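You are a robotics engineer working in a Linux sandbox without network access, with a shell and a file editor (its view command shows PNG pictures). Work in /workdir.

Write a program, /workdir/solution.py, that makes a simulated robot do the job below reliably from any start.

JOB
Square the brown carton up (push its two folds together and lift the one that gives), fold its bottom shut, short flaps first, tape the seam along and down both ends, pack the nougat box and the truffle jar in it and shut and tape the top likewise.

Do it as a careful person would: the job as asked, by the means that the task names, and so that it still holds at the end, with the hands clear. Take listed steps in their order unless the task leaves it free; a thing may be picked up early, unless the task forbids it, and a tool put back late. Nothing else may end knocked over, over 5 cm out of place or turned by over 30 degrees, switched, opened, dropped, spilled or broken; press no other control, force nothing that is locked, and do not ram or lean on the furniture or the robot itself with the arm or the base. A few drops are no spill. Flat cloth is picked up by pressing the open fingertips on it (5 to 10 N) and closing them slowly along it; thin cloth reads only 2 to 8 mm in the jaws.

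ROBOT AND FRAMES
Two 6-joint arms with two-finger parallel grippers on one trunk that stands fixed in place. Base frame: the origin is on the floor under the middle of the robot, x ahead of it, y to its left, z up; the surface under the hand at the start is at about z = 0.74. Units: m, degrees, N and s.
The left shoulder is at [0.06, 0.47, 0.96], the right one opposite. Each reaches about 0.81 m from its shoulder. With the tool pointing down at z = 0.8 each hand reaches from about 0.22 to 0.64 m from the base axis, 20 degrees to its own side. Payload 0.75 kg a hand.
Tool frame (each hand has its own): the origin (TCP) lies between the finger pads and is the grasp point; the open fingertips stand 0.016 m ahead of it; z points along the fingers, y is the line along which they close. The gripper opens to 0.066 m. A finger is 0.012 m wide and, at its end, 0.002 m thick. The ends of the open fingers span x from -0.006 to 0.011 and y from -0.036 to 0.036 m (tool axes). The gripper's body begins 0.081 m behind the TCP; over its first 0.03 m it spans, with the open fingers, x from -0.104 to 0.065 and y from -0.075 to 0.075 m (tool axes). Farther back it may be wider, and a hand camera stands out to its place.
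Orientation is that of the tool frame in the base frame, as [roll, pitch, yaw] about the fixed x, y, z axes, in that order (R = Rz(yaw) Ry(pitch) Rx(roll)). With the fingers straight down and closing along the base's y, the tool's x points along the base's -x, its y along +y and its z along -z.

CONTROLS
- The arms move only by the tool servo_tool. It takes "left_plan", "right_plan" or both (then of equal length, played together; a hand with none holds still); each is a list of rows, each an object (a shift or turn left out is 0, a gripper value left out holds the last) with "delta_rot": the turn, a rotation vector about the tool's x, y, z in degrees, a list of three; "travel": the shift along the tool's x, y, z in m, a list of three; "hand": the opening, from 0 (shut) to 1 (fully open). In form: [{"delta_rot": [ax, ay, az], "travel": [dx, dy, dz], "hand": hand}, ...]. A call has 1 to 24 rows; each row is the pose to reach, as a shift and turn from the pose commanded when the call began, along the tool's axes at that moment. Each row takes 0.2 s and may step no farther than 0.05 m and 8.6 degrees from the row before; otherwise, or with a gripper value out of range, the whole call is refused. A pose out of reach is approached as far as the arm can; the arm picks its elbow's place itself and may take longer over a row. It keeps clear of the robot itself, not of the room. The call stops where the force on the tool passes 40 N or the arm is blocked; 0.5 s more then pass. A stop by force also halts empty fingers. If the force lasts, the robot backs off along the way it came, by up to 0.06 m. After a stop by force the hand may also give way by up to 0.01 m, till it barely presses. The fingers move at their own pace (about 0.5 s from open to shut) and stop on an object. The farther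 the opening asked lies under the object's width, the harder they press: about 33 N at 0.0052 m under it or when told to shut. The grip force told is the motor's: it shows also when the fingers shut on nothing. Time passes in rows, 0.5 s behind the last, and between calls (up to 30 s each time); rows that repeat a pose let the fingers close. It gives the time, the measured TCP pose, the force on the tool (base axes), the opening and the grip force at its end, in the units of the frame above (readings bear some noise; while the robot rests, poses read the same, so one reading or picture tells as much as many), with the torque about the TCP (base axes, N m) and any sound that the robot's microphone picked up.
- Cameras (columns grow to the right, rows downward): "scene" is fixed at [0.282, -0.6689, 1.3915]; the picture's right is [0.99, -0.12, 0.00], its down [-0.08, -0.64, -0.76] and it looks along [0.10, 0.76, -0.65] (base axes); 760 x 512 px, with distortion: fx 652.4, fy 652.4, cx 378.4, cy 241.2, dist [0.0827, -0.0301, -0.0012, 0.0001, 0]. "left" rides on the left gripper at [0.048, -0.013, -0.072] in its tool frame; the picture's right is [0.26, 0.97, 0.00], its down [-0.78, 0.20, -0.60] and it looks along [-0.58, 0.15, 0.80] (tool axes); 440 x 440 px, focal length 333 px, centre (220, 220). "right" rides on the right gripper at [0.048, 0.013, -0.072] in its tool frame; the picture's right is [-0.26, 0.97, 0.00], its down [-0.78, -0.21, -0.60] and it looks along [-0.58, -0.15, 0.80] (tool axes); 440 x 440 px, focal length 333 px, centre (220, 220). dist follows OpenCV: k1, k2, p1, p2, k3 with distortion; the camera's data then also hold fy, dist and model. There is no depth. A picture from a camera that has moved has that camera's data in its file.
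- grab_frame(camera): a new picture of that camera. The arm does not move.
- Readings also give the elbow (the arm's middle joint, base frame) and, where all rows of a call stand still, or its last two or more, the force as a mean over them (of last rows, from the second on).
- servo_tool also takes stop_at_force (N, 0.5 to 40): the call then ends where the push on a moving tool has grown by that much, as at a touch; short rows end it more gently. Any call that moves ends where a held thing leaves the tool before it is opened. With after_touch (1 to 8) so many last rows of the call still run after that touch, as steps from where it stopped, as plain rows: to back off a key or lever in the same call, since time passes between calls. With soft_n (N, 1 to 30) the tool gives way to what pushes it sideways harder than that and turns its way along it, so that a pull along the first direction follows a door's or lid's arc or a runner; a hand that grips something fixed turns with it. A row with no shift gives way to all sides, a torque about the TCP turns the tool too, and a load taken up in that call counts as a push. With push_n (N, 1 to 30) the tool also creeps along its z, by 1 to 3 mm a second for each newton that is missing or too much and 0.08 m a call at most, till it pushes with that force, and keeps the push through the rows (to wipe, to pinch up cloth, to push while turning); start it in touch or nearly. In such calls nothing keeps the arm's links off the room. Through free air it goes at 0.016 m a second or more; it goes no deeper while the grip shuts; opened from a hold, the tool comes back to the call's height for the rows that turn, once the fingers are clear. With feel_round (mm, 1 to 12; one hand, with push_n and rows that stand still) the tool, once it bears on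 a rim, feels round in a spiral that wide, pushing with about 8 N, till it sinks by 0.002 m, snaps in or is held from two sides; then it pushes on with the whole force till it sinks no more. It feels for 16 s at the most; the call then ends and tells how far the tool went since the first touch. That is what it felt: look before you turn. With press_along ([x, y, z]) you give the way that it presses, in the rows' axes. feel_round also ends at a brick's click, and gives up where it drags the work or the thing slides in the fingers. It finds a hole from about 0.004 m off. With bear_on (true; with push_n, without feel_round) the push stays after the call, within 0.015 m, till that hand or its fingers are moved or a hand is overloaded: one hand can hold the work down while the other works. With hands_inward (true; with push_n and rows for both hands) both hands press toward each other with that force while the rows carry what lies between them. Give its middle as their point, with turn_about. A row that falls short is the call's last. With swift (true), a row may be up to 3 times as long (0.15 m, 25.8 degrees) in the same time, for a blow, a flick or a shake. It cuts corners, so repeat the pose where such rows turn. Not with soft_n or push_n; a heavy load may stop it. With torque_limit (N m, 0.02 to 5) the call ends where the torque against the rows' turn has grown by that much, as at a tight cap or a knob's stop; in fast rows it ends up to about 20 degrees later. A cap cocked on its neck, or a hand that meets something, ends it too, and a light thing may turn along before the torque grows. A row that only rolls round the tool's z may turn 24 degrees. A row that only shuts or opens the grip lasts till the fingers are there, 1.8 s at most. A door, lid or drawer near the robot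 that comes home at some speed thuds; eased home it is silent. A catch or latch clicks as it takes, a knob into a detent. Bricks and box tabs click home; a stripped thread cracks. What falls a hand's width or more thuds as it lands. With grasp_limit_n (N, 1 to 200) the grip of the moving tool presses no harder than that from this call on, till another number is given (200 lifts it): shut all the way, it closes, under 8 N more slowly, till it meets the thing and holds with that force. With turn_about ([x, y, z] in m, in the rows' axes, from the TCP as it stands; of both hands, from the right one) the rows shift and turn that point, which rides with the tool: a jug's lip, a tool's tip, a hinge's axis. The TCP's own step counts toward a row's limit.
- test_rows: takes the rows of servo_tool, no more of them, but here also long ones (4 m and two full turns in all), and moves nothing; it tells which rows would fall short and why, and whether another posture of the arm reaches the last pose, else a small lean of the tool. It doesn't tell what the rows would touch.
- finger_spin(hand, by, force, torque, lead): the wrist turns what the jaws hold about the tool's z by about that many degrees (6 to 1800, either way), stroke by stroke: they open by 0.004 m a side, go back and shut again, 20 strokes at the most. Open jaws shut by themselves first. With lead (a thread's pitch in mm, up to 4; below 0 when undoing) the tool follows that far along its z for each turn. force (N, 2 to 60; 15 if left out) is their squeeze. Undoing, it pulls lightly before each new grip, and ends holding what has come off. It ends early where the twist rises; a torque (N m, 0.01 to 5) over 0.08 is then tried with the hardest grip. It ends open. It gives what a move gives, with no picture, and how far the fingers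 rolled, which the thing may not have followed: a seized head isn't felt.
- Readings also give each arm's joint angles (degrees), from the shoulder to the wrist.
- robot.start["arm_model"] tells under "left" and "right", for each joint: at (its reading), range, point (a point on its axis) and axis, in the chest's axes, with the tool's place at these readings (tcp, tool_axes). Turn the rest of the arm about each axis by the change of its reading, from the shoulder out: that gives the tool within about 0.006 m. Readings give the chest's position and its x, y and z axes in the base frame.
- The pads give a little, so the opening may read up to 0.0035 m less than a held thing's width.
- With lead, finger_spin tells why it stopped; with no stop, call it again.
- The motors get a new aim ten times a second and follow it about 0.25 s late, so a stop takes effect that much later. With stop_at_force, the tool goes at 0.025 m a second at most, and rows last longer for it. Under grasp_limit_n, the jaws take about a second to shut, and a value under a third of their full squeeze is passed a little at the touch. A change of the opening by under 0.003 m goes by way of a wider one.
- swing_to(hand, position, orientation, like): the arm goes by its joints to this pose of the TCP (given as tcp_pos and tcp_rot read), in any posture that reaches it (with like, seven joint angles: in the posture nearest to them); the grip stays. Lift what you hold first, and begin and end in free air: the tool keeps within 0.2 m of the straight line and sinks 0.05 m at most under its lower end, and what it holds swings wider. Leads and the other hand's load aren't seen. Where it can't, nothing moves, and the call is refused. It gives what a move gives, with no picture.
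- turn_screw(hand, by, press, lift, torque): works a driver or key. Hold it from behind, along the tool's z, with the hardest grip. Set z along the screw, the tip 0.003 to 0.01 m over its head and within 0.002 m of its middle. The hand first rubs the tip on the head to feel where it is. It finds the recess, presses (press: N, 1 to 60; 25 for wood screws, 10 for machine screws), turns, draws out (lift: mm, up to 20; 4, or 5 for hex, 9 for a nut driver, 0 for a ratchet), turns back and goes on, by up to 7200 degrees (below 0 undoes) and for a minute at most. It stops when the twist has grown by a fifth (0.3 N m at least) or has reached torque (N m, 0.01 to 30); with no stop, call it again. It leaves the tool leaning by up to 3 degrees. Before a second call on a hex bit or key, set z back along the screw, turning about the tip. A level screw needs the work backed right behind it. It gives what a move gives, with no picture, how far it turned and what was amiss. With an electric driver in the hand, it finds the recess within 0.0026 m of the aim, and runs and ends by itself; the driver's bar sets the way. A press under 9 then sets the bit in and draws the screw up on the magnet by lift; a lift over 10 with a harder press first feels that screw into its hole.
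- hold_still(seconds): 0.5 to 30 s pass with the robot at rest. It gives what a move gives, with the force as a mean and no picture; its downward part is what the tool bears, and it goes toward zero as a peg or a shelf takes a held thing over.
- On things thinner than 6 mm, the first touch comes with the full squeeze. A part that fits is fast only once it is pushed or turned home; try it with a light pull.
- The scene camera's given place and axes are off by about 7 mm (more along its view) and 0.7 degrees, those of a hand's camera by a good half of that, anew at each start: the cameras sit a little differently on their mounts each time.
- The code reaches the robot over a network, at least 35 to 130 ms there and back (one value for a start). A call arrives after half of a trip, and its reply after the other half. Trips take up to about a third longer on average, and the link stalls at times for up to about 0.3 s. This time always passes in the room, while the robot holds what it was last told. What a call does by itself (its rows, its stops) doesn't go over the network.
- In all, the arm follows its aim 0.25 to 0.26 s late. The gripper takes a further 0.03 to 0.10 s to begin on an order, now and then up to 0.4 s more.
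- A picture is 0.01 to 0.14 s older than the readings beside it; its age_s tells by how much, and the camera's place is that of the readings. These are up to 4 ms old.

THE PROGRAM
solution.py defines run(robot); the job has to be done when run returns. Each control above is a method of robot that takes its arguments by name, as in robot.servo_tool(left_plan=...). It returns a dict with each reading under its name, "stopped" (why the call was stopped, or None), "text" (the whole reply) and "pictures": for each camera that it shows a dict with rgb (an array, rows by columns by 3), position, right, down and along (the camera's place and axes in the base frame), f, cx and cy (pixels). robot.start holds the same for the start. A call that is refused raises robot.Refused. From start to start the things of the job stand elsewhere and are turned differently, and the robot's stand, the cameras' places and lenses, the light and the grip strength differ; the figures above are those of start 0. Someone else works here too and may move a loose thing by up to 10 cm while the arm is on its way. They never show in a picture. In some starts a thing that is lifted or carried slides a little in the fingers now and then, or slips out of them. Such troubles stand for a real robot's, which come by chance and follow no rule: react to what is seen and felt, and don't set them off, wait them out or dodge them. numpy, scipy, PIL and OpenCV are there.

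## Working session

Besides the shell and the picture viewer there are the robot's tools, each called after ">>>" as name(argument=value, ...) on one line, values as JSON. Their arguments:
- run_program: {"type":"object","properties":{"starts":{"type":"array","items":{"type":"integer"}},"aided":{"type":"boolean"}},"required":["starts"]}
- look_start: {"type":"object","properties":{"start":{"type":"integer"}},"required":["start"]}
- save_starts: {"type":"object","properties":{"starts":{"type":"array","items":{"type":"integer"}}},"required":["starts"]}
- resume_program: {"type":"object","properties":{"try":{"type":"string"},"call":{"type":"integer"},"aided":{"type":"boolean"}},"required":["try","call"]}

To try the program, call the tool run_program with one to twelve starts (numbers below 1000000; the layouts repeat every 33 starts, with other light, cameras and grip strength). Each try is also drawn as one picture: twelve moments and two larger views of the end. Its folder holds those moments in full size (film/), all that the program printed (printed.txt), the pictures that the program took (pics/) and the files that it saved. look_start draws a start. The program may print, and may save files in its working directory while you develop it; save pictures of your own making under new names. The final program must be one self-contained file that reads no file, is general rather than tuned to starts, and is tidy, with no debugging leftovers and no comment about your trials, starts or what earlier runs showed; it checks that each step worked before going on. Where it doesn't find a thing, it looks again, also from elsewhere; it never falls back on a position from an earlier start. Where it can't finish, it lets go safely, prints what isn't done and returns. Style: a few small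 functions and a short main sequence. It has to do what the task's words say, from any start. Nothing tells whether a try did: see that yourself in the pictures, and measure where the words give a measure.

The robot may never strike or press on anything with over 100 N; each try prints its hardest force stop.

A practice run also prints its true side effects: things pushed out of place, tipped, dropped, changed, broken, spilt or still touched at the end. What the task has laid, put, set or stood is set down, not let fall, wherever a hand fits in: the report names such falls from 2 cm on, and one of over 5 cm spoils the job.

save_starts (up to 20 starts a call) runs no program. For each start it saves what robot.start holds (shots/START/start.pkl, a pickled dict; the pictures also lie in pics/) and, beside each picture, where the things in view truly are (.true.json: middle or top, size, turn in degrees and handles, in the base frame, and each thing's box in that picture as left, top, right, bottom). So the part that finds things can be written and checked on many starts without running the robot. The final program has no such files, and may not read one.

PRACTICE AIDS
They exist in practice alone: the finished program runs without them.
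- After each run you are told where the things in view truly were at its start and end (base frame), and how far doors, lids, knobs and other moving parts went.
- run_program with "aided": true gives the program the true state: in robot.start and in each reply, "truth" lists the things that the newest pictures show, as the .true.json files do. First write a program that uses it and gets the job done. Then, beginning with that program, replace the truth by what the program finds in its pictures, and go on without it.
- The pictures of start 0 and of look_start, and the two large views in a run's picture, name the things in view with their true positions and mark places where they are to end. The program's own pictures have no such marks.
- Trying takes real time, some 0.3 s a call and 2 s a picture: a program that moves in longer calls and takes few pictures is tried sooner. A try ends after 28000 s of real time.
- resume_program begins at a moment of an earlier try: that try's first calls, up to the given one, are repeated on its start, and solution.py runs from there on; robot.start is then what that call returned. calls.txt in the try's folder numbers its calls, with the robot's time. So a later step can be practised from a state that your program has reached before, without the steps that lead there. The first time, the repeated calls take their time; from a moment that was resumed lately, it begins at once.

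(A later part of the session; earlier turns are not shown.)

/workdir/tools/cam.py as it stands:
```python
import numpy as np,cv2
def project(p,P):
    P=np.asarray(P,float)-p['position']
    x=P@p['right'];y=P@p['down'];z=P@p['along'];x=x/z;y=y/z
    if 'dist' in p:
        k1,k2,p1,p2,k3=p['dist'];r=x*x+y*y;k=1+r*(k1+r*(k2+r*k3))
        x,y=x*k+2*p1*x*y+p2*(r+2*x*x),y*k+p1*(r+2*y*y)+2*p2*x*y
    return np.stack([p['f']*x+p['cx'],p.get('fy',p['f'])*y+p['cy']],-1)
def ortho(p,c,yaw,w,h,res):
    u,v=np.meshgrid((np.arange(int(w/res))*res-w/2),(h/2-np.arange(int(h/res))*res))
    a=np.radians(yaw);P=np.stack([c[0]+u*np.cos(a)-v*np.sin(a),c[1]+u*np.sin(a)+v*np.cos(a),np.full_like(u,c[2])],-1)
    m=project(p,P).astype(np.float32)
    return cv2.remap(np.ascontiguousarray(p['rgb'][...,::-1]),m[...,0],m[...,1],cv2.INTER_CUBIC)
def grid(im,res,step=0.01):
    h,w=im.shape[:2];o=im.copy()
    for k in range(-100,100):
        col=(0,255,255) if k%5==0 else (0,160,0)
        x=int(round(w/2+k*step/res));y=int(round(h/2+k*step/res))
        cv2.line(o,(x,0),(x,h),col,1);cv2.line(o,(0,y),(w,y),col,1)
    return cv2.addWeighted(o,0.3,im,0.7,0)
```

```bash
cd /workdir && for f in an13 an14 an16; do echo "#### $f"; cat exp/$f.py; done; cat tools/mont.py tools/last.sh; ls runs | tail -20; OMP_NUM_THREADS=1 python3 exp/an7.py
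```

```text
#### an13
import sys,pickle,time,glob
for f in ('1_geometry','2_arm','4_vision','5_shapes'): exec(open(f'/workdir/part/{f}.py').read())
np.set_printoptions(precision=2,suppress=True,linewidth=200,floatmode='fixed',sign=' ')
def rd(d,h): return pose(d[h+'_tcp_pos'],Rotation.from_euler('xyz',d[h+'_tcp_rot'],degrees=True).as_matrix())
def cam(p): return pose(p['position'],np.column_stack([p['right'],p['down'],p['along']]))
MN={'left':pose([.0484,-.0128,-.0727],rot([-31.16,-23.965,72.425])),'right':pose([.0484,.0128,-.0727],rot([-25.675,-33.36,100.79]))}
def rough(v):
    n,lab,st,_=cv2.connectedComponentsWithStats(cv2.morphologyEx(np.uint8(v.colours==CARD),cv2.MORPH_OPEN,np.ones((3,3))))
    P=v.on_level(np.argwhere(lab==1+st[1:,4].argmax())[:,::-1],TABLE+.01)[:,:2];c,s,a=cv2.minAreaRect(np.float32(P))
    return np.array([*c,wrap(a+90*(s[1]>s[0])+54,180)-54,0,0,0])
out={}
for run in sys.argv[1:]:
    L=pickle.load(open(run+'/log.pkl','rb'));A={h:Arm(h,s) for h,s in(('left',1),('right',-1))};V=[];t0=time.time()
    tb={h:table_colour([l['pictures'][h]['rgb'] for l in L if h in l['pictures']][:2]) for h in A}
    for l in L:
        if l['kind']!='grab':last=l;continue
        h,p=list(l['pictures'].items())[0]
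        if h=='scene':continue
        a=A[h];a.read=rd(last,h);a.mount=MN[h];v=View(a,p,tb[h]);v.m2=a.joints(cam(p)@np.linalg.inv(MN[h]));v.m3=np.delete(last[h+'_joint angles'],2)*[-a.side,1,1,-a.side,1,-a.side];v.m1=v.motors;v.cmd=a.joints(last['cmd'][h])
        v.state=fit([v],FLAT._replace(spread=[.03,.03,10,5,5,.02]),rough(v));v.ag=agreement([v],flat_parts(v.state));v.m=match(v,flat_parts(v.state),3);v.res=np.median(np.abs(misfit(v,flat_parts(v.state),v.m)));V.append(v)
    print(run,time.time()-t0,np.array([v.ag for v in V]).min(),np.percentile([v.res for v in V],[0,50,100]),min(len(v.m[0]) for v in V))
    for v in V: del v.rgb,v.colours
    out[run]=V
pickle.dump(out,open('/tmp/cal.pkl','wb'))
#### an14
exec(open('/workdir/exp/an13.py').read().split('out={}')[0])
D=pickle.load(open('/tmp/cal.pkl','rb'))
def grav(a,q):
    T,pt,ax=a.chain(q);e,w=pt[2],pt[3]
    ms=[(0.8,a.shoulder+.7*(e-a.shoulder),2),(0.75,e+.6*(w-e),3),(0.9,w+0.075*T[:3,2],5),(0.12,w+0.08*T[:3,2]-0.07*T[:3,0],6)]
    return np.array([sum(m*9.81*ax[j]@np.cross(c-pt[j],-Z) for m,c,k in ms if j<k) for j in range(6)])
def truth(run):
    T={t['name']:t for t in pickle.load(open(run+'/log.pkl','rb'))[0]['truth']};l,b=np.array(T['brown carton left wall']['centre']),np.array(T['brown carton back wall']['centre']);u=unit(b-l)
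    return np.r_[((l+.1*u+b-.07*u)/2)[:2],heading(u)]
def bundle(V,src,flex=0,lash=0,bias=0,foc=0):
    s0=V[0].state*[1,1,1,0,0,0]
    def res(x,full=False):
        parts=flat_parts(s0+np.r_[x[:3]*[.03,.03,10],0,0,0]);o=[]
        for v in V:
            y=x[4:29] if v.arm.side>0 else x[29:];v.motors=getattr(v,src);v.focal=332.7*(1+.01*foc*y[24])
            v.place(y[:6]*[2,1,1,4,3,5]+flex*y[12:18]*v.g*[0,.05,.1,1,1,10]+lash*y[18:24]*v.d*.3,pose(MN[v.arm.name][:3,3]+y[6:9]*.004,rot(y[9:12],.3)@MN[v.arm.name][:3,:3]))
            o.append(misfit(v,parts,v.m)+bias*x[3]*.3)
        return o if full else np.concatenate(o)
    x=solve(res,np.zeros(54),1.5,7)
    return x,np.median(np.abs(res(x))),s0[:3]+x[:3]*[.03,.03,10]
for run,V in D.items():
    for i,v in enumerate(V): v.g=grav(v.arm,v.m1);v.d=np.sign(v.m1-V[i-1].m1)*(i%14>0)
    t=truth(run)
    for k in (('m1',),('m2',),('m3',),('m1',0,0,1),('m1',1,0,1),('m1',0,1,1),('m1',0,0,1,1),('m1',1,1,1,1)):
        x,r,s=bundle(V,*k);print(run[-7:],k,'%.3f'%r,(s-t)*[1000,1000,1],'bias %.2f'%(x[3]*.3))
    for y in (x[4:29],x[29:]): print('   ',y[:6]*[2,1,1,4,3,5],y[6:9]*4,'\n   ',y[12:18]*[0,.05,.1,1,1,10],y[18:24]*.3,y[24:])
#### an16
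exec(open('/workdir/exp/an13.py').read().split('out={}')[0])
from scipy.optimize import least_squares
def tips(views):
    dark=np.uint8(np.mean([v.colours==DARK for v in views],0)>.7);dark=cv2.morphologyEx(dark,cv2.MORPH_OPEN,np.ones((3,3)))
    n,lab,st,cen=cv2.connectedComponentsWithStats(dark);o=[]
    for i,d in zip(sorted(1+st[1:,4].argsort()[-2:],key=lambda i:cen[i,0]),(.5,-.5)):
        P=np.argwhere(lab==i)[:,::-1];o.append(P[(P@[d,-1]).argmax()])
    return np.array(o)
if __name__=='__main__':
  A={h:Arm(h,s) for h,s in(('left',1),('right',-1))};T={};VV={}
  for h,a in A.items():
    T[h]=[]
    for i in range(36):
        s=pickle.load(open(f'shots/{i}/start.pkl','rb'));p=s['pictures'][h];a.read=rd(s,h);v=View(a,p,table_colour([p['rgb']]));v.camera=MN[h];T[h].append(tips([v]));VV[h]=v
    T[h]=np.array(T[h]);ok=np.abs(T[h]-np.median(T[h],0)).max((1,2))<50;print(h,T[h][[0,13,31,5]].reshape(-1,4).tolist());T[h]=T[h][ok];print(ok.sum(),T[h].mean(0).ravel(),T[h].std(0).ravel())
  R=least_squares(lambda x:np.concatenate([(VV[h].pixels(x*[[1,-1,1],[1,1,1]])-T[h].mean(0)).ravel() for h in A]),[.01,.033,.013]);print(R.x*1000,R.fun)
  for h in A:
    S=[least_squares(lambda x:(VV[h].pixels(R.x*[[1,-1,1],[1,1,1]]-x)-t).ravel(),[0,0,0]) for t in T[h]];print(np.std([s.x for s in S],0)*1000,np.array([np.abs(s.fun).max() for s in S]).round(1));print(S[0].x*1000,S[5].x*1000)
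import sys,cv2,numpy as np
def mont(files,out,cols=3,scale=1.0,crop=None,label=True):
    ims=[]
    for f in files:
        im=cv2.imread(f) if isinstance(f,str) else f
        if crop: im=im[crop[1]:crop[3],crop[0]:crop[2]]
        im=cv2.resize(im,None,fx=scale,fy=scale,interpolation=cv2.INTER_AREA if scale<1 else cv2.INTER_CUBIC)
        if label and isinstance(f,str): cv2.putText(im,f[-34:],(3,12),0,0.4,(0,255,255),1)
        ims.append(im)
    h=max(i.shape[0] for i in ims);w=max(i.shape[1] for i in ims)
    rows=(len(ims)+cols-1)//cols
    M=np.zeros((h*rows,w*cols,3),np.uint8)
    for k,i in enumerate(ims): M[k//cols*h:k//cols*h+i.shape[0],k%cols*w:k%cols*w+i.shape[1]]=i
    cv2.imwrite(out,M)
if __name__=='__main__':
    out,cols,scale=sys.argv[1],int(sys.argv[2]),float(sys.argv[3])
    fs=sys.argv[4:];crop=None
    if fs[0].startswith('c='): crop=[int(x) for x in fs[0][2:].split(',')];fs=fs[1:]
    mont(fs,out,cols,scale,crop)
#!/bin/bash
# usage: last.sh cols scale [pattern]
cd /workdir; d=$(ls -d runs/* | tail -1); echo $d; date +%T; cat $d/out.txt | cut -c1-200 | tail -${4:-60}
ls $d/pics/*${3:-}.png | grep -v '/000_' | head -${5:-12} | xargs python3 tools/mont.py view/a.jpg ${1:-3} ${2:-0.7}
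033_start26
034_start26
035_start26
036_start26
037_start26
038_start26
039_start26
040_start26
041_start26
042_start26
043_start26
044_start26
045_start26
046_start26
047_start26
048_start26
049_start0
049_start13
049_start31
049_start5
0 edge 0.18 C [0.36, -0.02] -83 L ([0.649, 0.077], -79) G None J [0.445, -0.289] N ([0.363, 0.304], 71) []
1 edge 0.21 C [0.41, -0.14] -97 L None G ([0.409, -0.489], 7) J [0.292, -0.325] N ([0.44, 0.227], 145) []
2 edge 0.24 C [0.44, -0.01] -12 L ([0.772, -0.094], -87) G ([0.438, -0.462], 6) J [0.295, -0.324] N ([0.422, 0.269], 134) []
3 edge 0.10 C [0.32, 0.1] -72 L ([0.691, 0.002], -77) G ([0.5, -0.335], 0) J [0.403, -0.203] N ([0.391, 0.363], -78) [('white wine bottle', [0.787, 0.52])]
4 edge 0.17 C [0.33, 0.01] -65 L ([0.702, 0.0], -95) G ([0.399, -0.411], 17) J [0.334, -0.243] N ([0.369, 0.284], -163) []
5 edge 0.22 C [0.4, -0.01] -56 L None G None J [0.31, -0.167] N ([0.52, 0.377], -58) []
6 edge 0.27 C [0.45, 0.04] -74 L None G None J [0.356, -0.245] N ([0.515, 0.321], 102) []
7 edge 0.28 C [0.46, -0.1] -90 L None G None J [0.402, -0.317] N ([0.426, 0.117], 6) []
8 edge 0.26 C [0.41, -0.03] -89 L None G ([0.489, -0.416], 10) J [0.457, -0.275] N ([0.508, 0.234], 47) []
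9 edge 0.27 C [0.47, -0.07] -103 L None G ([0.5, -0.403], 12) J [0.351, -0.26] N ([0.489, 0.26], 167) []
10 edge 0.32 C [0.47, -0.14] -59 L None G ([0.538, -0.49], 5) J [0.587, -0.317] N ([0.584, 0.269], -153) []
11 edge 0.21 C [0.35, -0.04] -90 L None G ([0.413, -0.442], -5) J [0.293, -0.256] N ([0.409, 0.255], -92) []
12 edge 0.27 C [0.44, -0.08] -93 L None G None J [0.439, -0.283] N ([0.356, 0.296], -23) []
13 edge 0.23 C [0.39, -0.15] -111 L ([0.666, -0.051], -92) G ([0.455, -0.506], -13) J [0.315, -0.356] N ([0.408, 0.182], 118) []
14 edge 0.26 C [0.46, -0.05] -89 L None G ([0.489, -0.416], 10) J [0.421, -0.276] N ([0.456, 0.289], 119) []
15 edge 0.27 C [0.47, -0.04] -114 L None G None J [0.368, -0.279] N ([0.524, 0.26], 122) []
16 edge 0.27 C [0.43, 0.09] -94 L None G ([0.463, -0.297], 23) J [0.392, -0.125] N ([0.471, 0.322], 14) []
17 edge 0.21 C [0.47, -0.11] -63 L None G ([0.472, -0.488], 25) J [0.366, -0.317] N ([0.325, 0.174], 11) []
18 edge 0.22 C [0.41, -0.09] -100 L None G ([0.559, -0.374], 17) J [0.339, -0.288] N ([0.325, 0.279], 73) []
19 edge 0.33 C [0.46, -0.0] -102 L ([0.761, -0.063], -94) G ([0.532, -0.413], 19) J [0.458, -0.254] N ([0.469, 0.273], -144) []
20 edge 0.22 C [0.38, -0.02] -70 L None G ([0.447, -0.306], 4) J [0.497, -0.188] N ([0.548, 0.319], -113) []
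21 edge 0.21 C [0.34, 0.02] -93 L ([0.744, 0.051], -71) G ([0.423, -0.411], 24) J [0.343, -0.231] N ([0.395, 0.375], -117) []
22 edge 0.23 C [0.47, 0.05] -71 L None G ([0.423, -0.293], 4) J [0.352, -0.163] N ([0.411, 0.352], -63) []
23 edge 0.31 C [0.45, 0.02] -86 L None G ([0.54, -0.32], -8) J [0.514, -0.182] N ([0.528, 0.405], -125) []
24 edge 0.23 C [0.43, 0.13] -12 L None G ([0.514, -0.241], 20) J [0.371, -0.068] N ([0.394, 0.418], -79) []
25 edge 0.25 C [0.42, -0.0] -77 L None G ([0.487, -0.365], 3) J [0.482, -0.209] N ([0.511, 0.275], 19) []
26 edge 0.26 C [0.45, -0.05] -89 L None G ([0.489, -0.416], 10) J [0.363, -0.264] N ([0.508, 0.251], -147) []
27 edge 0.27 C [0.46, -0.05] -89 L None G ([0.489, -0.416], 10) J [0.416, -0.271] N ([0.49, 0.179], -26) []
28 edge 0.22 C [0.4, 0.0] -90 L None G ([0.439, -0.366], 10) J [0.406, -0.21] N ([0.414, 0.23], 32) []
29 edge 0.18 C [0.31, 0.09] -108 L ([0.629, 0.105], -92) G ([0.486, -0.329], -10) J [0.341, -0.164] N ([0.362, 0.368], -83) [('white wine bottle', [0.787, 0.47])]
30 edge 0.25 C [0.39, -0.06] -102 L None G None J [0.409, -0.283] N ([0.54, 0.197], -167) []
31 edge 0.18 C [0.37, 0.01] 6 L ([0.683, 0.137], -76) G ([0.489, -0.337], 24) J [0.346, -0.15] N ([0.333, 0.308], -80) []
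32 edge 0.21 C [0.4, -0.0] -89 L None G ([0.439, -0.366], 10) J [0.386, -0.215] N ([0.415, 0.232], 177) []
```

View /workdir/start0/pics/000_scene.png

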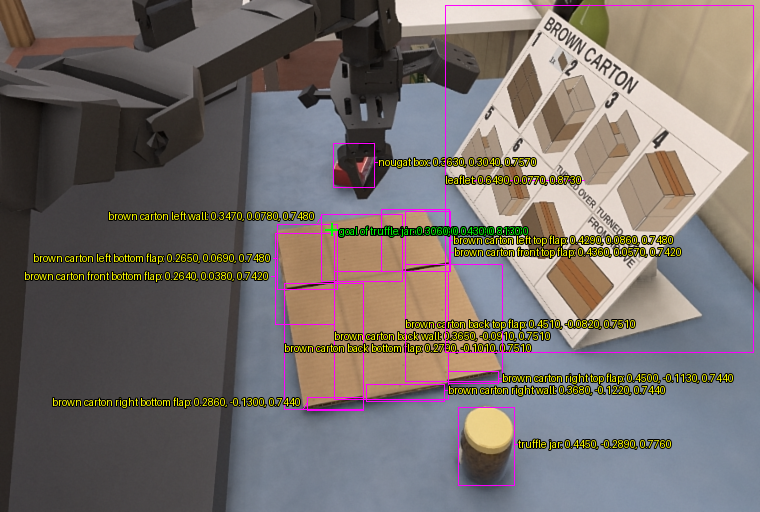

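```bash
cd /workdir && for f in e5 e23 e24; do echo "#### $f"; cat exp/$f.py; done; ls runs/040_start26 runs/040_start26/pics | head -60; cat runs/047_start26/out.txt | cut -c1-220; cat runs/048_start26/out.txt | cut -c1-220
```

```text
#### e5
def run(robot):
    b = Bot(robot)
    try:
        restore(b, '014_start26', 7); b.grab('scene'); b.grab('right')
        r0 = (b.read('right') @ [0, 0, .016, 1])[:3]; l0 = (b.read('left') @ [0, 0, .016, 1])[:3]
        def arc(rho, phi, F):
            r, r1, p = np.radians([rho, 100.5, phi]); t = np.interp(phi, [0, 40], [48, 65])
            R = r0 + 0.14 * np.array([0, np.cos(r1) - np.cos(r), np.sin(r) - np.sin(r1)]); L = l0 + 0.2 * np.array([0, np.cos(p) - 1, np.sin(p)])
            d = unit(L - R)
            return ld(b, 'left', tip(L, rot(X, -t) @ DOWN), -F * d), ld(b, 'right', tip(R, rot(X, t) @ DOWN), F * d)
        a0 = (100, 0, 3)
        for a in ((93, 10, 2), (90, 20, 2), (90, 30, 2), (90, 40, 2), (90, 30, 1), (90, 20, 0), (90, 10, 0), (90, 0, 0), (85, 0, 0)):
            P = [arc(*x) for x in np.linspace(a0, a, 4)[1:]]; a0 = a
            b.move(left=[p[0] for p in P], right=[p[1] for p in P], v=0.05); state(b, f'cmd {a}')
            if a[1] == 40: b.grab('scene'); b.grab('left'); b.grab('right'); b.show('')
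        b.move(left=sh(b.cmd['left'], [0, .03, .005]), right=sh(b.cmd['right'], [0, -.05, .0]), v=.03); state(b)
        b.move(left=sh(b.cmd['left'], [0, .15, .15]), right=sh(b.cmd['right'], [0, -.15, .1])); state(b)
        for i in (2, 15): b.keep(robot.hold_still(seconds=i), 'h'); state(b)
        b.grab('scene'); state(b)
    except ValueError: pass
    finally:
        b.save()
#### e23
def main(b):
    restore(b, '046_start26'); b.move(left=sh(b.cmd['left'], [0, .1, .05]), right=sh(b.cmd['right'], [0, -.1, .05]))
    go(b, 'right', pose([.4, -.4, 1.0], DOWN)); b.grab('right'); hold(b); b.gun = things(b.log[-1])['red tape gun']
    H = takegun(b); print('RESUME', b.n); tape(b, H)
#### e24
def main(b):
    restore(b, '047_start26', 44); b.grab('right'); hold(b); H = inhand(b)
    b.grab('scene'); C, a = truepose(b); c = C[:3, 3] + .052 * Z; n = hinge(C, a, Y)[1]; s = np.cross(Z, n); B = rot(Z, heading(-s))
    gun = lambda x, z, th, F=(0, 0): ld(b, 'right', pose(c - s * x + z * Z, B @ rot(Y, th) @ rot(X, 90)) @ H, -s * F[0] + Z * (F[1] + 3))
    def seq(*rows):
        for x, z, th, F, pic in rows:
            b.move(right=gun(x, z, th, F), v=.04, w=20); gs(b, c, s, f'{x} {z} {th} {F}')
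            if pic: b.grab('scene')
    seq((-.04, .012, 55, (-1, -6), 0), (-.095, .012, 38, (-1, -6), 0), (-.125, .012, 35, (0, 0), 0), (-.12, -.012, 35, (0, 0), 0), (-.112, -.012, 35, (0, 0), 0))
    def push(d, rows, N):
        R = b.cmd['right'][:3, :3]
        rep = b.keep(b.r.servo_tool(right_plan=[{'travel': (R.T @ d * (i + 1) / rows).tolist()} for i in range(rows)], push_n=N, press_along=(R.T @ -s).tolist()), 'move')
        gs(b, c, s, f'push {N}'); print(rep['text'].split('chest axes')[1][60:])
    push(0 * Z, 8, 1); push(0 * Z, 8, 2); push(-.012 * Z, 8, 2); push(-.012 * Z, 8, 2); push(-.012 * Z, 8, 2); b.grab('scene')
    b.swing('right', b.read('right'), b.last['right_joint angles']); gs(b, c, s, 'swing')
    seq((-.112, -.05, 42, (0, 0), 0), (-.112, -.05, 49, (0, 0), 0), (-.113, -.05, 56, (0, 0), 1), (-.116, -.05, 63, (0, 0), 0), (-.118, -.05, 70, (1, 0), 1), (-.118, -.05, 80, (2, 0), 1), (-.14, -.05, 80, (0, 0), 0), (-.16, -.03, 80, (0, 0), 0), (-.16, .0, 80, (0, 0), 0), (-.16, .03, 80, (0, 0), 0), (-.16, .06, 80, (0, 0), 0))
    b.move(left=sh(b.cmd['left'], .08 * Z)); b.move(right=sh(b.cmd['right'], [.1, -.3, 0]))
    go(b, 'left', look('left', c + .1 * s - .03 * Z, c + .2 * s + .12 * n + .12 * Z, -Z)); b.grab('left'); state(b)
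runs/040_start26:
calls.txt
film
film.png
log.pkl
out.txt
pics
printed.txt
solution.py

runs/040_start26/pics:
233_scene.json
233_scene.png
234_scene.json
234_scene.png
243_scene.json
243_scene.png
254_scene.json
254_scene.png
264_right.json
264_right.png
267_scene.json
267_scene.png
282_scene.json
282_scene.png
300_scene.json
300_scene.png
303_scene.json
303_scene.png
307_scene.json
307_scene.png
310_scene.json
310_scene.png
312_scene.json
312_scene.png
314_scene.json
314_scene.png
318_scene.json
318_scene.png
320_left.json
320_left.png
#0 restored l p [0.4039 0.1013 0.9681] dp [ -2.9  -1.  -10.1] dr [0.4 1.  0.3] F [1.3, -0.9, -5.5] gap 0.0658
#0 restored r p [ 0.3221 -0.0991  0.9757] dp [-6.1  7.2 -2.5] dr [-0.4  0.1  0.5] F [6.9, 6.7, -3.5] gap 0.0658
RESUME 17
#31 t=635  Tb=90 Tf=90 Tl=90 Tr=90 a=89.6 ([0.395, 0.066, 0.792], -21.0, 90) 
#32 0.125 -0.045 98 (0, 0) roller [116.  -4. -46.] th 98 yaw -2 beta 51 a -196 gap 0.0216 F [-11. -13.  -7.] Mn -0.14 box [ -0.  -0. -52.] -21 
#33 0.098 -0.04 98 (-4, 0) roller [115. -10. -62.] th 92 yaw -3 beta 50 a -197 gap 0.0223 F [18. 18. -3.] Mn -0.50 box [ -0.  -0. -52.] -21 rip
#34 0.098 0.0 98 (-4, 2) roller [113.  -6. -20.] th 92 yaw -2 beta 50 a -197 gap 0.0225 F [  3.  -2. -10.] Mn -0.70 box [ -0.  -0. -52.] -21 snap, rip
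#35 0.105 0.025 95 (-1, 3) roller [103.  -4.   9.] th 94 yaw -3 beta 50 a -198 gap 0.0221 F [ 3.  2. -9.] Mn -0.07 box [ -0.  -0. -52.] -21 rip
#36 0.08 0.025 80 (0, 3) roller [74.  3. 15.] th 80 yaw -1 beta 51 a -198 gap 0.0216 F [ 7. 17. -1.] Mn 0.27 box [ -0.  -0. -52.] -21 
#37 0.07 0.012 70 (0, -5) roller [71. -2. 11.] th 68 yaw -1 beta 50 a -197 gap 0.0216 F [ 2. 10.  8.] Mn -0.16 box [ -0.  -0. -52.] -21 rip
#38 0.02 0.012 70 (-1, -6) roller [27. -3. 10.] th 67 yaw -2 beta 50 a -198 gap 0.0216 F [2. 5. 4.] Mn -0.48 box [ -0.  -0. -52.] -21 rip
#44 t=659  Tb=90 Tf=90 Tl=90 Tr=90 a=89.6 ([0.395, 0.066, 0.792], -21.0, 90) 
RESUME 44
#45 -0.04 0.012 55 (-1, -6) roller [-39.  -5.  10.] th 53 yaw -2 beta 50 a -197 gap 0.0219 F [ 2. -4.  1.] Mn -0.11 box [ -0.  -0. -52.] -21 rip, rip
#46 -0.095 0.012 38 (-1, -6) roller [-93.  -7.  11.] th 35 yaw -1 beta 51 a -197 gap 0.0219 F [  7. -10.  -0.] Mn -0.09 box [ -0.  -0. -52.] -21 rip
#48 -0.125 0.012 35 (0, 0) roller [-128.   -5.   10.] th 35 yaw -1 beta 51 a -197 gap 0.0216 F [  8. -11.  -4.] Mn 0.55 box [ -0.  -0. -52.] -21 
#49 -0.12 -0.008 35 (0, 0) roller [-128.   -0.   -5.] th 36 yaw -1 beta 51 a -197 gap 0.0216 F [-0.  1. -1.] Mn 0.34 box [ -0.  -0. -52.] -21 
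#51 -0.1 -0.008 35 (4, 0) roller [-116.   -4.  -10.] th 34 yaw -1 beta 49 a -197 gap 0.0216 F [-14.   9.  -2.] Mn 0.41 box [ -0.  -0. -52.] -21 rip
#52 -0.1 -0.03 35 (4, -2) roller [-116.   -2.  -10.] th 34 yaw -1 beta 48 a -196 gap 0.0216 F [-10.   1.   9.] Mn -0.20 box [ -0.  -0. -52.] -21 
#53 -0.1 -0.055 35 (4, -2) roller [-115.   -5.  -12.] th 27 yaw -1 beta 46 a -196 gap 0.0225 F [-13.   2.  12.] Mn -0.70 box [ -0.  -0. -52.] -21 
#55 -0.105 -0.055 50 (4, 0) roller [-116.   -2.   -8.] th 40 yaw -1 beta 44 a -195 gap 0.023 F [-14.   6.  14.] Mn -0.83 box [  0.   0. -52.] -21 
#56 -0.105 -0.055 65 (4, 0) roller [-115.   -3.   -3.] th 59 yaw -4 beta 41 a -194 gap 0.0221 F [-12.   7.  22.] Mn -0.54 box [  0.   0. -52.] -21 
#58 -0.11 -0.055 80 (4, 0) roller [-117.   -1.    2.] th 81 yaw -5 beta 39 a -193 gap 0.0219 F [-4.  6. 28.] Mn 0.18 box [  0.   0. -52.] -21 rip
#60 -0.15 -0.045 80 (0, 0) roller [-117.   -5.   -1.] th 70 yaw -4 beta 43 a -192 gap 0.023 F [ 2. -8. 15.] Mn -0.85 box [  0.   0. -52.] -21 rip
#61 t=682  Tb=90 Tf=90 Tl=90 Tr=90 a=89.6 ([0.396, 0.066, 0.792], -21.0, 90) rip
#67 t=690  Tb=90 Tf=90 Tl=90 Tr=90 a=89.6 ([0.396, 0.066, 0.792], -21.0, 90) 
#0 restored l p [0.3933 0.0594 0.8606] dp [  6.8 -10.2  26.5] dr [-3.6 -3.2 -0.4] F [-0.4, 1.5, 18.6] gap 0.066
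#0 restored r p [0.3561 0.0169 1.0493] dp [1.1 4.5 5. ] dr [-0.6 -1.8  1. ] F [4.1, 4.6, 5.0] gap 0.0216
#4 -0.04 0.012 55 (-1, -6) roller [-48.   5.  11.] th 54 yaw 1 beta 50 a -197 gap 0.0219 F [0. 1. 2.] Mn 0.08 box [  0.   0. -52.] -21 rip, rip
#5 -0.095 0.012 38 (-1, -6) roller [-98.  -1.  10.] th 36 yaw 1 beta 50 a -197 gap 0.0219 F [ 6. -9. -1.] Mn -0.17 box [  0.   0. -52.] -21 rip, rip
#6 -0.125 0.012 35 (0, 0) roller [-134.    3.    8.] th 36 yaw 1 beta 50 a -197 gap 0.0216 F [  7. -10.  -3.] Mn 0.53 box [  0.   0. -52.] -21 
#7 -0.12 -0.012 35 (0, 0) roller [-132.    6.   -9.] th 36 yaw 1 beta 51 a -197 gap 0.0216 F [-2.  2.  0.] Mn 0.28 box [  0.   0. -52.] -21 
#8 -0.112 -0.012 35 (0, 0) roller [-124.    5.  -17.] th 36 yaw 1 beta 51 a -197 gap 0.0216 F [-4.  7. -3.] Mn 0.34 box [  0.   0. -52.] -21 
#9 push 1 roller [-117.    3.  -28.] th 36 yaw 1 beta 51 a -197 gap 0.0216 F [-9. 13. -7.] Mn 0.42 box [  0.   0. -52.] -21 

stops so far: 1, the hardest at 40 N
#10 push 2 roller [-116.    3.  -28.] th 36 yaw 1 beta 51 a -197 gap 0.0216 F [-8.  9. -7.] Mn 0.41 box [  0.   0. -52.] -21 

stops so far: 1, the hardest at 40 N
#11 push 2 roller [-116.    3.  -34.] th 37 yaw 1 beta 50 a -197 gap 0.0216 F [-7.  7. -4.] Mn 0.46 box [  0.   0. -52.] -21 

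stops so far: 1, the hardest at 40 N
#12 push 2 roller [-117.    6.  -40.] th 38 yaw 1 beta 50 a -197 gap 0.0216 F [-5.  4. -2.] Mn 0.49 box [  0.   0. -52.] -21 

stops so far: 1, the hardest at 40 N
#13 push 2 roller [-116.    8.  -48.] th 38 yaw 2 beta 50 a -196 gap 0.0216 F [-3. -1.  0.] Mn 0.52 box [  0.   0. -52.] -21 

stops so far: 1, the hardest at 40 N
#15 swing roller [-118.    3.  -60.] th 39 yaw 1 beta 50 a -196 gap 0.0216 F [-1.  1. -1.] Mn 0.04 box [ -0.  -0. -52.] -21 
#16 -0.112 -0.05 42 (0, 0) roller [-118.   -3.  -73.] th 44 yaw -1 beta 50 a -197 gap 0.0219 F [-7. 13. -9.] Mn 0.12 box [ -0.  -0. -52.] -21 
#17 -0.112 -0.05 49 (0, 0) roller [-120.   -4.  -71.] th 51 yaw -1 beta 50 a -197 gap 0.0219 F [-7. 13. -6.] Mn 0.12 box [ -0.  -0. -52.] -21 
#18 -0.113 -0.05 56 (0, 0) roller [-128.   -3.  -68.] th 57 yaw -1 beta 50 a -196 gap 0.0219 F [-8. 13. -6.] Mn 0.15 box [ -0.  -0. -52.] -21 
#20 -0.116 -0.05 63 (0, 0) roller [-137.   -2.  -66.] th 65 yaw -0 beta 50 a -197 gap 0.0219 F [-6. 13. -4.] Mn 0.21 box [  0.   0. -52.] -21 
#21 -0.118 -0.05 70 (1, 0) roller [-147.    1.  -64.] th 73 yaw 0 beta 50 a -197 gap 0.0219 F [-7.  5. -1.] Mn 0.31 box [  0.   0. -52.] -21 
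#23 -0.118 -0.05 80 (2, 0) roller [-157.    3.  -52.] th 85 yaw 0 beta 49 a -198 gap 0.0219 F [-9.  8.  4.] Mn 0.55 box [  0.   0. -52.] -21 
#25 -0.14 -0.05 80 (0, 0) roller [-155.    1.  -52.] th 84 yaw -0 beta 50 a -197 gap 0.0219 F [-1. -0. -1.] Mn 0.38 box [  0.   0. -52.] -21 
#26 -0.16 -0.03 80 (0, 0) roller [-170.   -7.  -44.] th 83 yaw -1 beta 50 a -197 gap 0.0219 F [ 1. -7. -7.] Mn 0.26 box [  0.   0. -52.] -21 
#27 -0.16 0.0 80 (0, 0) roller [-171.   -9.  -24.] th 83 yaw -3 beta 50 a -197 gap 0.0219 F [ -1.   0. -10.] Mn 0.14 box [  0.   0. -52.] -21 
#28 -0.16 0.03 80 (0, 0) roller [-169.   -8.    3.] th 83 yaw -2 beta 50 a -197 gap 0.0219 F [ -0.   2. -10.] Mn 0.14 box [  0.   0. -52.] -21 
#29 -0.16 0.06 80 (0, 0) roller [-169.   -7.   34.] th 83 yaw -2 beta 50 a -197 gap 0.0219 F [-0.  2. -9.] Mn 0.10 box [  0.   0. -52.] -21 
#33 t=706  Tb=90 Tf=90 Tl=90 Tr=90 a=89.6 ([0.395, 0.066, 0.792], -21.0, 90) 
```

```bash
cd /workdir && python3 tools/mont.py view/a.jpg 3 0.66 $(ls runs/040_start26/pics/*.png | grep -v /000_ | head -12)
```

```text
(no output)
```

View /workdir/view/a.jpg

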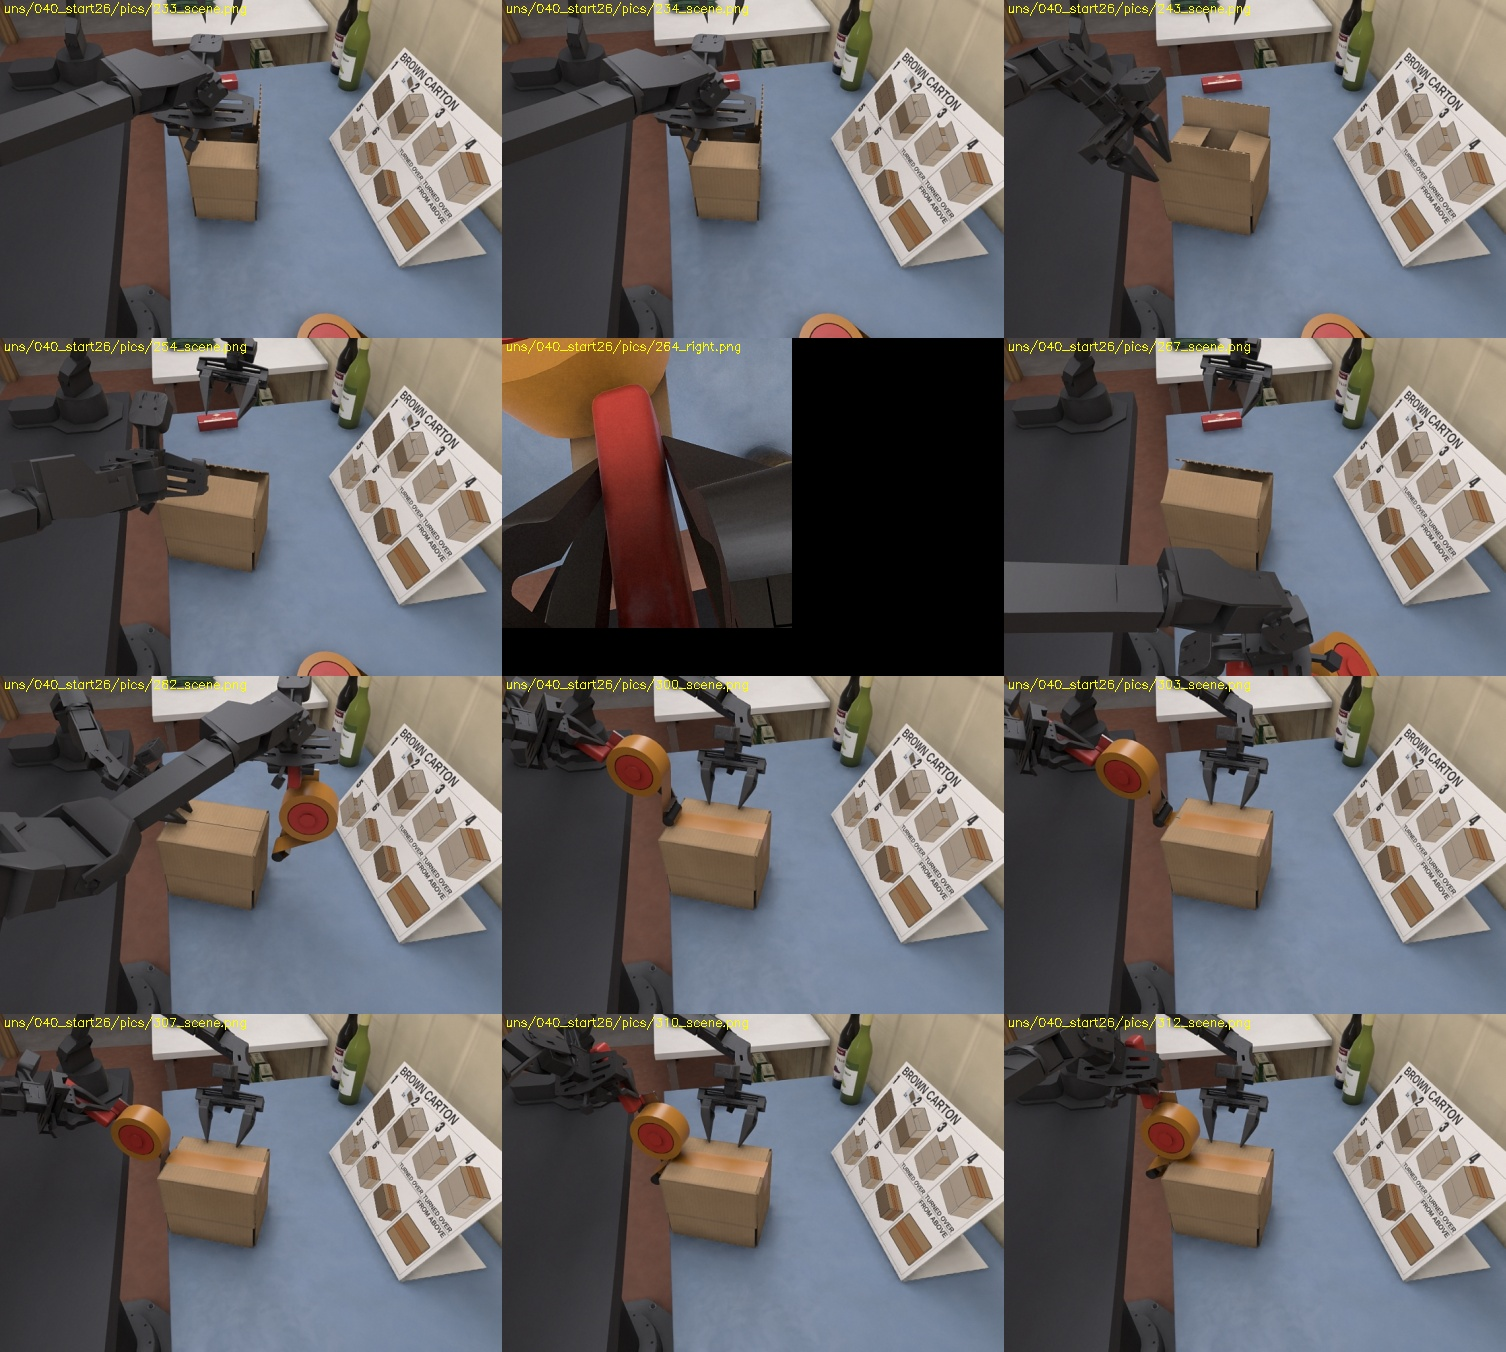

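```bash
cd /workdir && cat runs/014_start26/solution.py | tail -28; cat runs/048_start26/printed.txt | cut -c1-600 | head -20; ls runs/047_start26/pics/*.png; python3 - <<'E'
import cv2,glob,numpy as np
f=sorted(glob.glob('runs/047_start26/pics/*_right.png'));print(f)
a=cv2.imread(f[0]); b=cv2.imread('start0/pics/000_scene.png')[0:360,430:760]
b=cv2.resize(b,None,fx=660/360,fy=660/360,interpolation=cv2.INTER_CUBIC);a=cv2.resize(a,(660,660),interpolation=cv2.INTER_CUBIC)
cv2.imwrite('view/a.jpg',np.hstack([a,b]))
E
```

```text
        for h in todo:
            e = b.read(h)[2, 3] - b.cmd[h][2, 3]
            if i < 1: e0[h] = e
            elif e - e0[h] > 0.003: z[h] = b.read(h)[2, 3] - start[h][2, 3]
    b.move(**start)
    return z
def restore(b, run, n=-1):
    L = pickle.load(open(f'/workdir/runs/{run}/log.pkl', 'rb'))
    b.cmd = L[n if n < 0 else n - 1]['cmd']; b.show('restored')
def run(robot):
    b = Bot(robot)
    try:
        restore(b, '013_start26')
        l0 = (b.read('left') @ [0, 0, .016, 1])[:3]; r0 = (b.read('right') @ [0, 0, .016, 1])[:3]
        def arc(a, F=0):
            r = np.radians(a); r1 = np.radians(17.8); d = 0.14 * (np.cos(r1) - np.cos(r)); t = np.interp(a, [18, 70], [30, 48])
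            return ld(b, 'left', tip(l0 - d * .3 * Y - 0.002 * Z, rot(X, -t) @ DOWN), -F * Y), ld(b, 'right', tip(r0 + d * .7 * Y + 0.14 * (np.sin(r) - np.sin(r1)) * Z + 0.004 * Z, rot(X, t) @ DOWN), F * Y)
        a0 = 18; b.grab('scene')
        for a in (30, 45, 60, 75, 90, 100, 90, 80, 70, 60, 45, 30):
            P = [arc(x, 4 * (a > a0)) for x in np.linspace(a0, a, 6)[1:]]; a0 = a
            b.move(left=[p[0] for p in P], right=[p[1] for p in P], v=0.05); state(b, f'cmd {a}')
            if a in (100,): b.grab('scene'); b.grab('right'); b.grab('left'); b.show('')
        b.move(left=sh(b.cmd['left'], [0, .1, .1]), right=sh(b.cmd['right'], [0, -.1, .1])); state(b)
        for i in range(2): b.keep(robot.hold_still(seconds=15), 'h'); state(b)
        b.grab('scene')
    except ValueError: pass
    finally:
        b.save()
runs/047_start26/pics/487_right.png
runs/047_start26/pics/489_scene.png
runs/047_start26/pics/500_right.png
runs/047_start26/pics/502_scene.png
runs/047_start26/pics/515_scene.png
runs/047_start26/pics/531_scene.png
runs/047_start26/pics/534_scene.png
runs/047_start26/pics/538_scene.png
runs/047_start26/pics/541_scene.png
runs/047_start26/pics/543_scene.png
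runs/047_start26/pics/545_scene.png
runs/047_start26/pics/549_scene.png
runs/047_start26/pics/551_left.png
['runs/047_start26/pics/487_right.png', 'runs/047_start26/pics/500_right.png']
```

View /workdir/view/a.jpg

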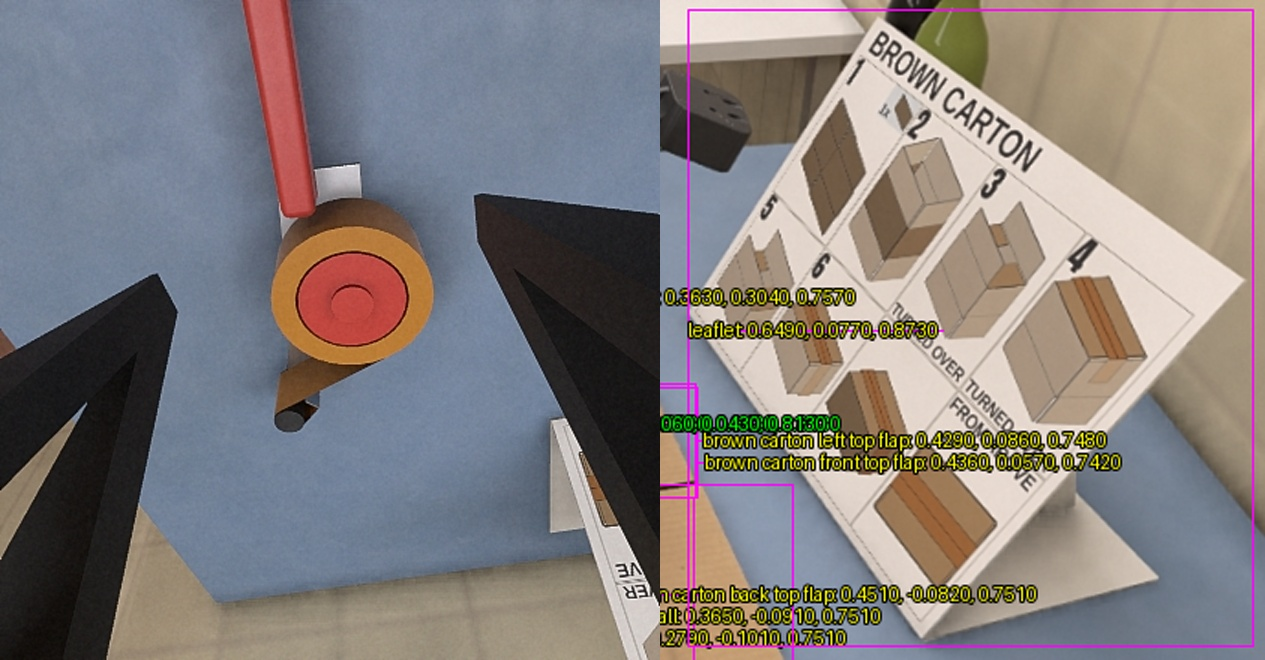

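```bash
cd /workdir && python3 - <<'E'
import json,glob,collections
S=collections.defaultdict(set)
for f in glob.glob('shots/*/pics/*.true.json'):
    d=json.load(open(f)); d=d['things'] if isinstance(d,dict) else d
    for t in d:
        if 'carton' not in t['name']: S[t['name']].add(tuple(t.get('size',())))
for k,v in S.items(): print(k,list(v)[:6])
d=json.load(open('shots/26/pics/000_scene.true.json'));d=d['things'] if isinstance(d,dict) else d
for t in d:
    if 'carton' not in t['name'] or 'left' in t['name']: print(t)
E
python3 tools/mont.py view/a.jpg 5 0.6 $(ls runs/049_start0/pics/*_left.png | sed -n '2,6p') $(ls runs/049_start31/pics/*_right.png | sed -n '2,11p'); tail -3 runs/047_start26/calls.txt | cut -c1-200
```

```text
nougat box [(0.13, 0.05, 0.034)]
truffle jar [(0.052, 0.052, 0.072)]
leaflet [(0.42, 0.193, 0.265)]
red tape gun [(0.307, 0.125, 0.058)]
white wine bottle [(0.074, 0.074, 0.3)]
{'name': 'nougat box', 'centre': [0.508, 0.251, 0.757], 'size': [0.13, 0.05, 0.034], 'yaw': -147.0, 'tilt': 0, 'foot_top_z': [0.74, 0.774], 'box': [341, 164, 408, 216]}
{'name': 'truffle jar', 'centre': [0.363, -0.264, 0.776], 'size': [0.052, 0.052, 0.072], 'yaw': -54.0, 'tilt': 0, 'foot_top_z': [0.74, 0.812], 'box': [313, 408, 357, 474]}
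{'name': 'brown carton left bottom flap', 'centre': [0.373, 0.05, 0.748], 'handles': [[0.345, 0.028, 0.749]], 'moves': 'turns', 'axis': [0.0, -1.0, 0.03], 'pivot': [0.408, 0.05, 0.748], 'now': 0.0, 'shut_open': [90.0, 0.0], 'box': [292, 246, 344, 308]}
{'name': 'brown carton left wall', 'centre': [0.455, 0.05, 0.748], 'moves': 'turns', 'axis': [-1.0, 0.0, 0.0], 'pivot': [0.455, -0.02, 0.749], 'now': 2.0, 'shut_open': [90.0, 0.0], 'box': [332, 238, 402, 301]}
{'name': 'brown carton left top flap', 'centre': [0.537, 0.05, 0.748], 'handles': [[0.565, 0.05, 0.748]], 'moves': 'turns', 'axis': [0.0, 1.0, -0.03], 'pivot': [0.502, 0.05, 0.748], 'now': 0.0, 'shut_open': [90.0, 0.0], 'box': [385, 234, 444, 293]}
{'name': 'red tape gun', 'centre': [0.489, -0.416, 0.769], 'size': [0.307, 0.125, 0.058], 'yaw': 10.0, 'tilt': 0, 'foot_top_z': [0.74, 0.798], 'handles': [[0.4, -0.449, 0.769]], 'box': [449, 474, 563, 516]}
477 688.5 s grab_frame
478 690.5 s servo_tool
479 690.6 s grab_frame
```

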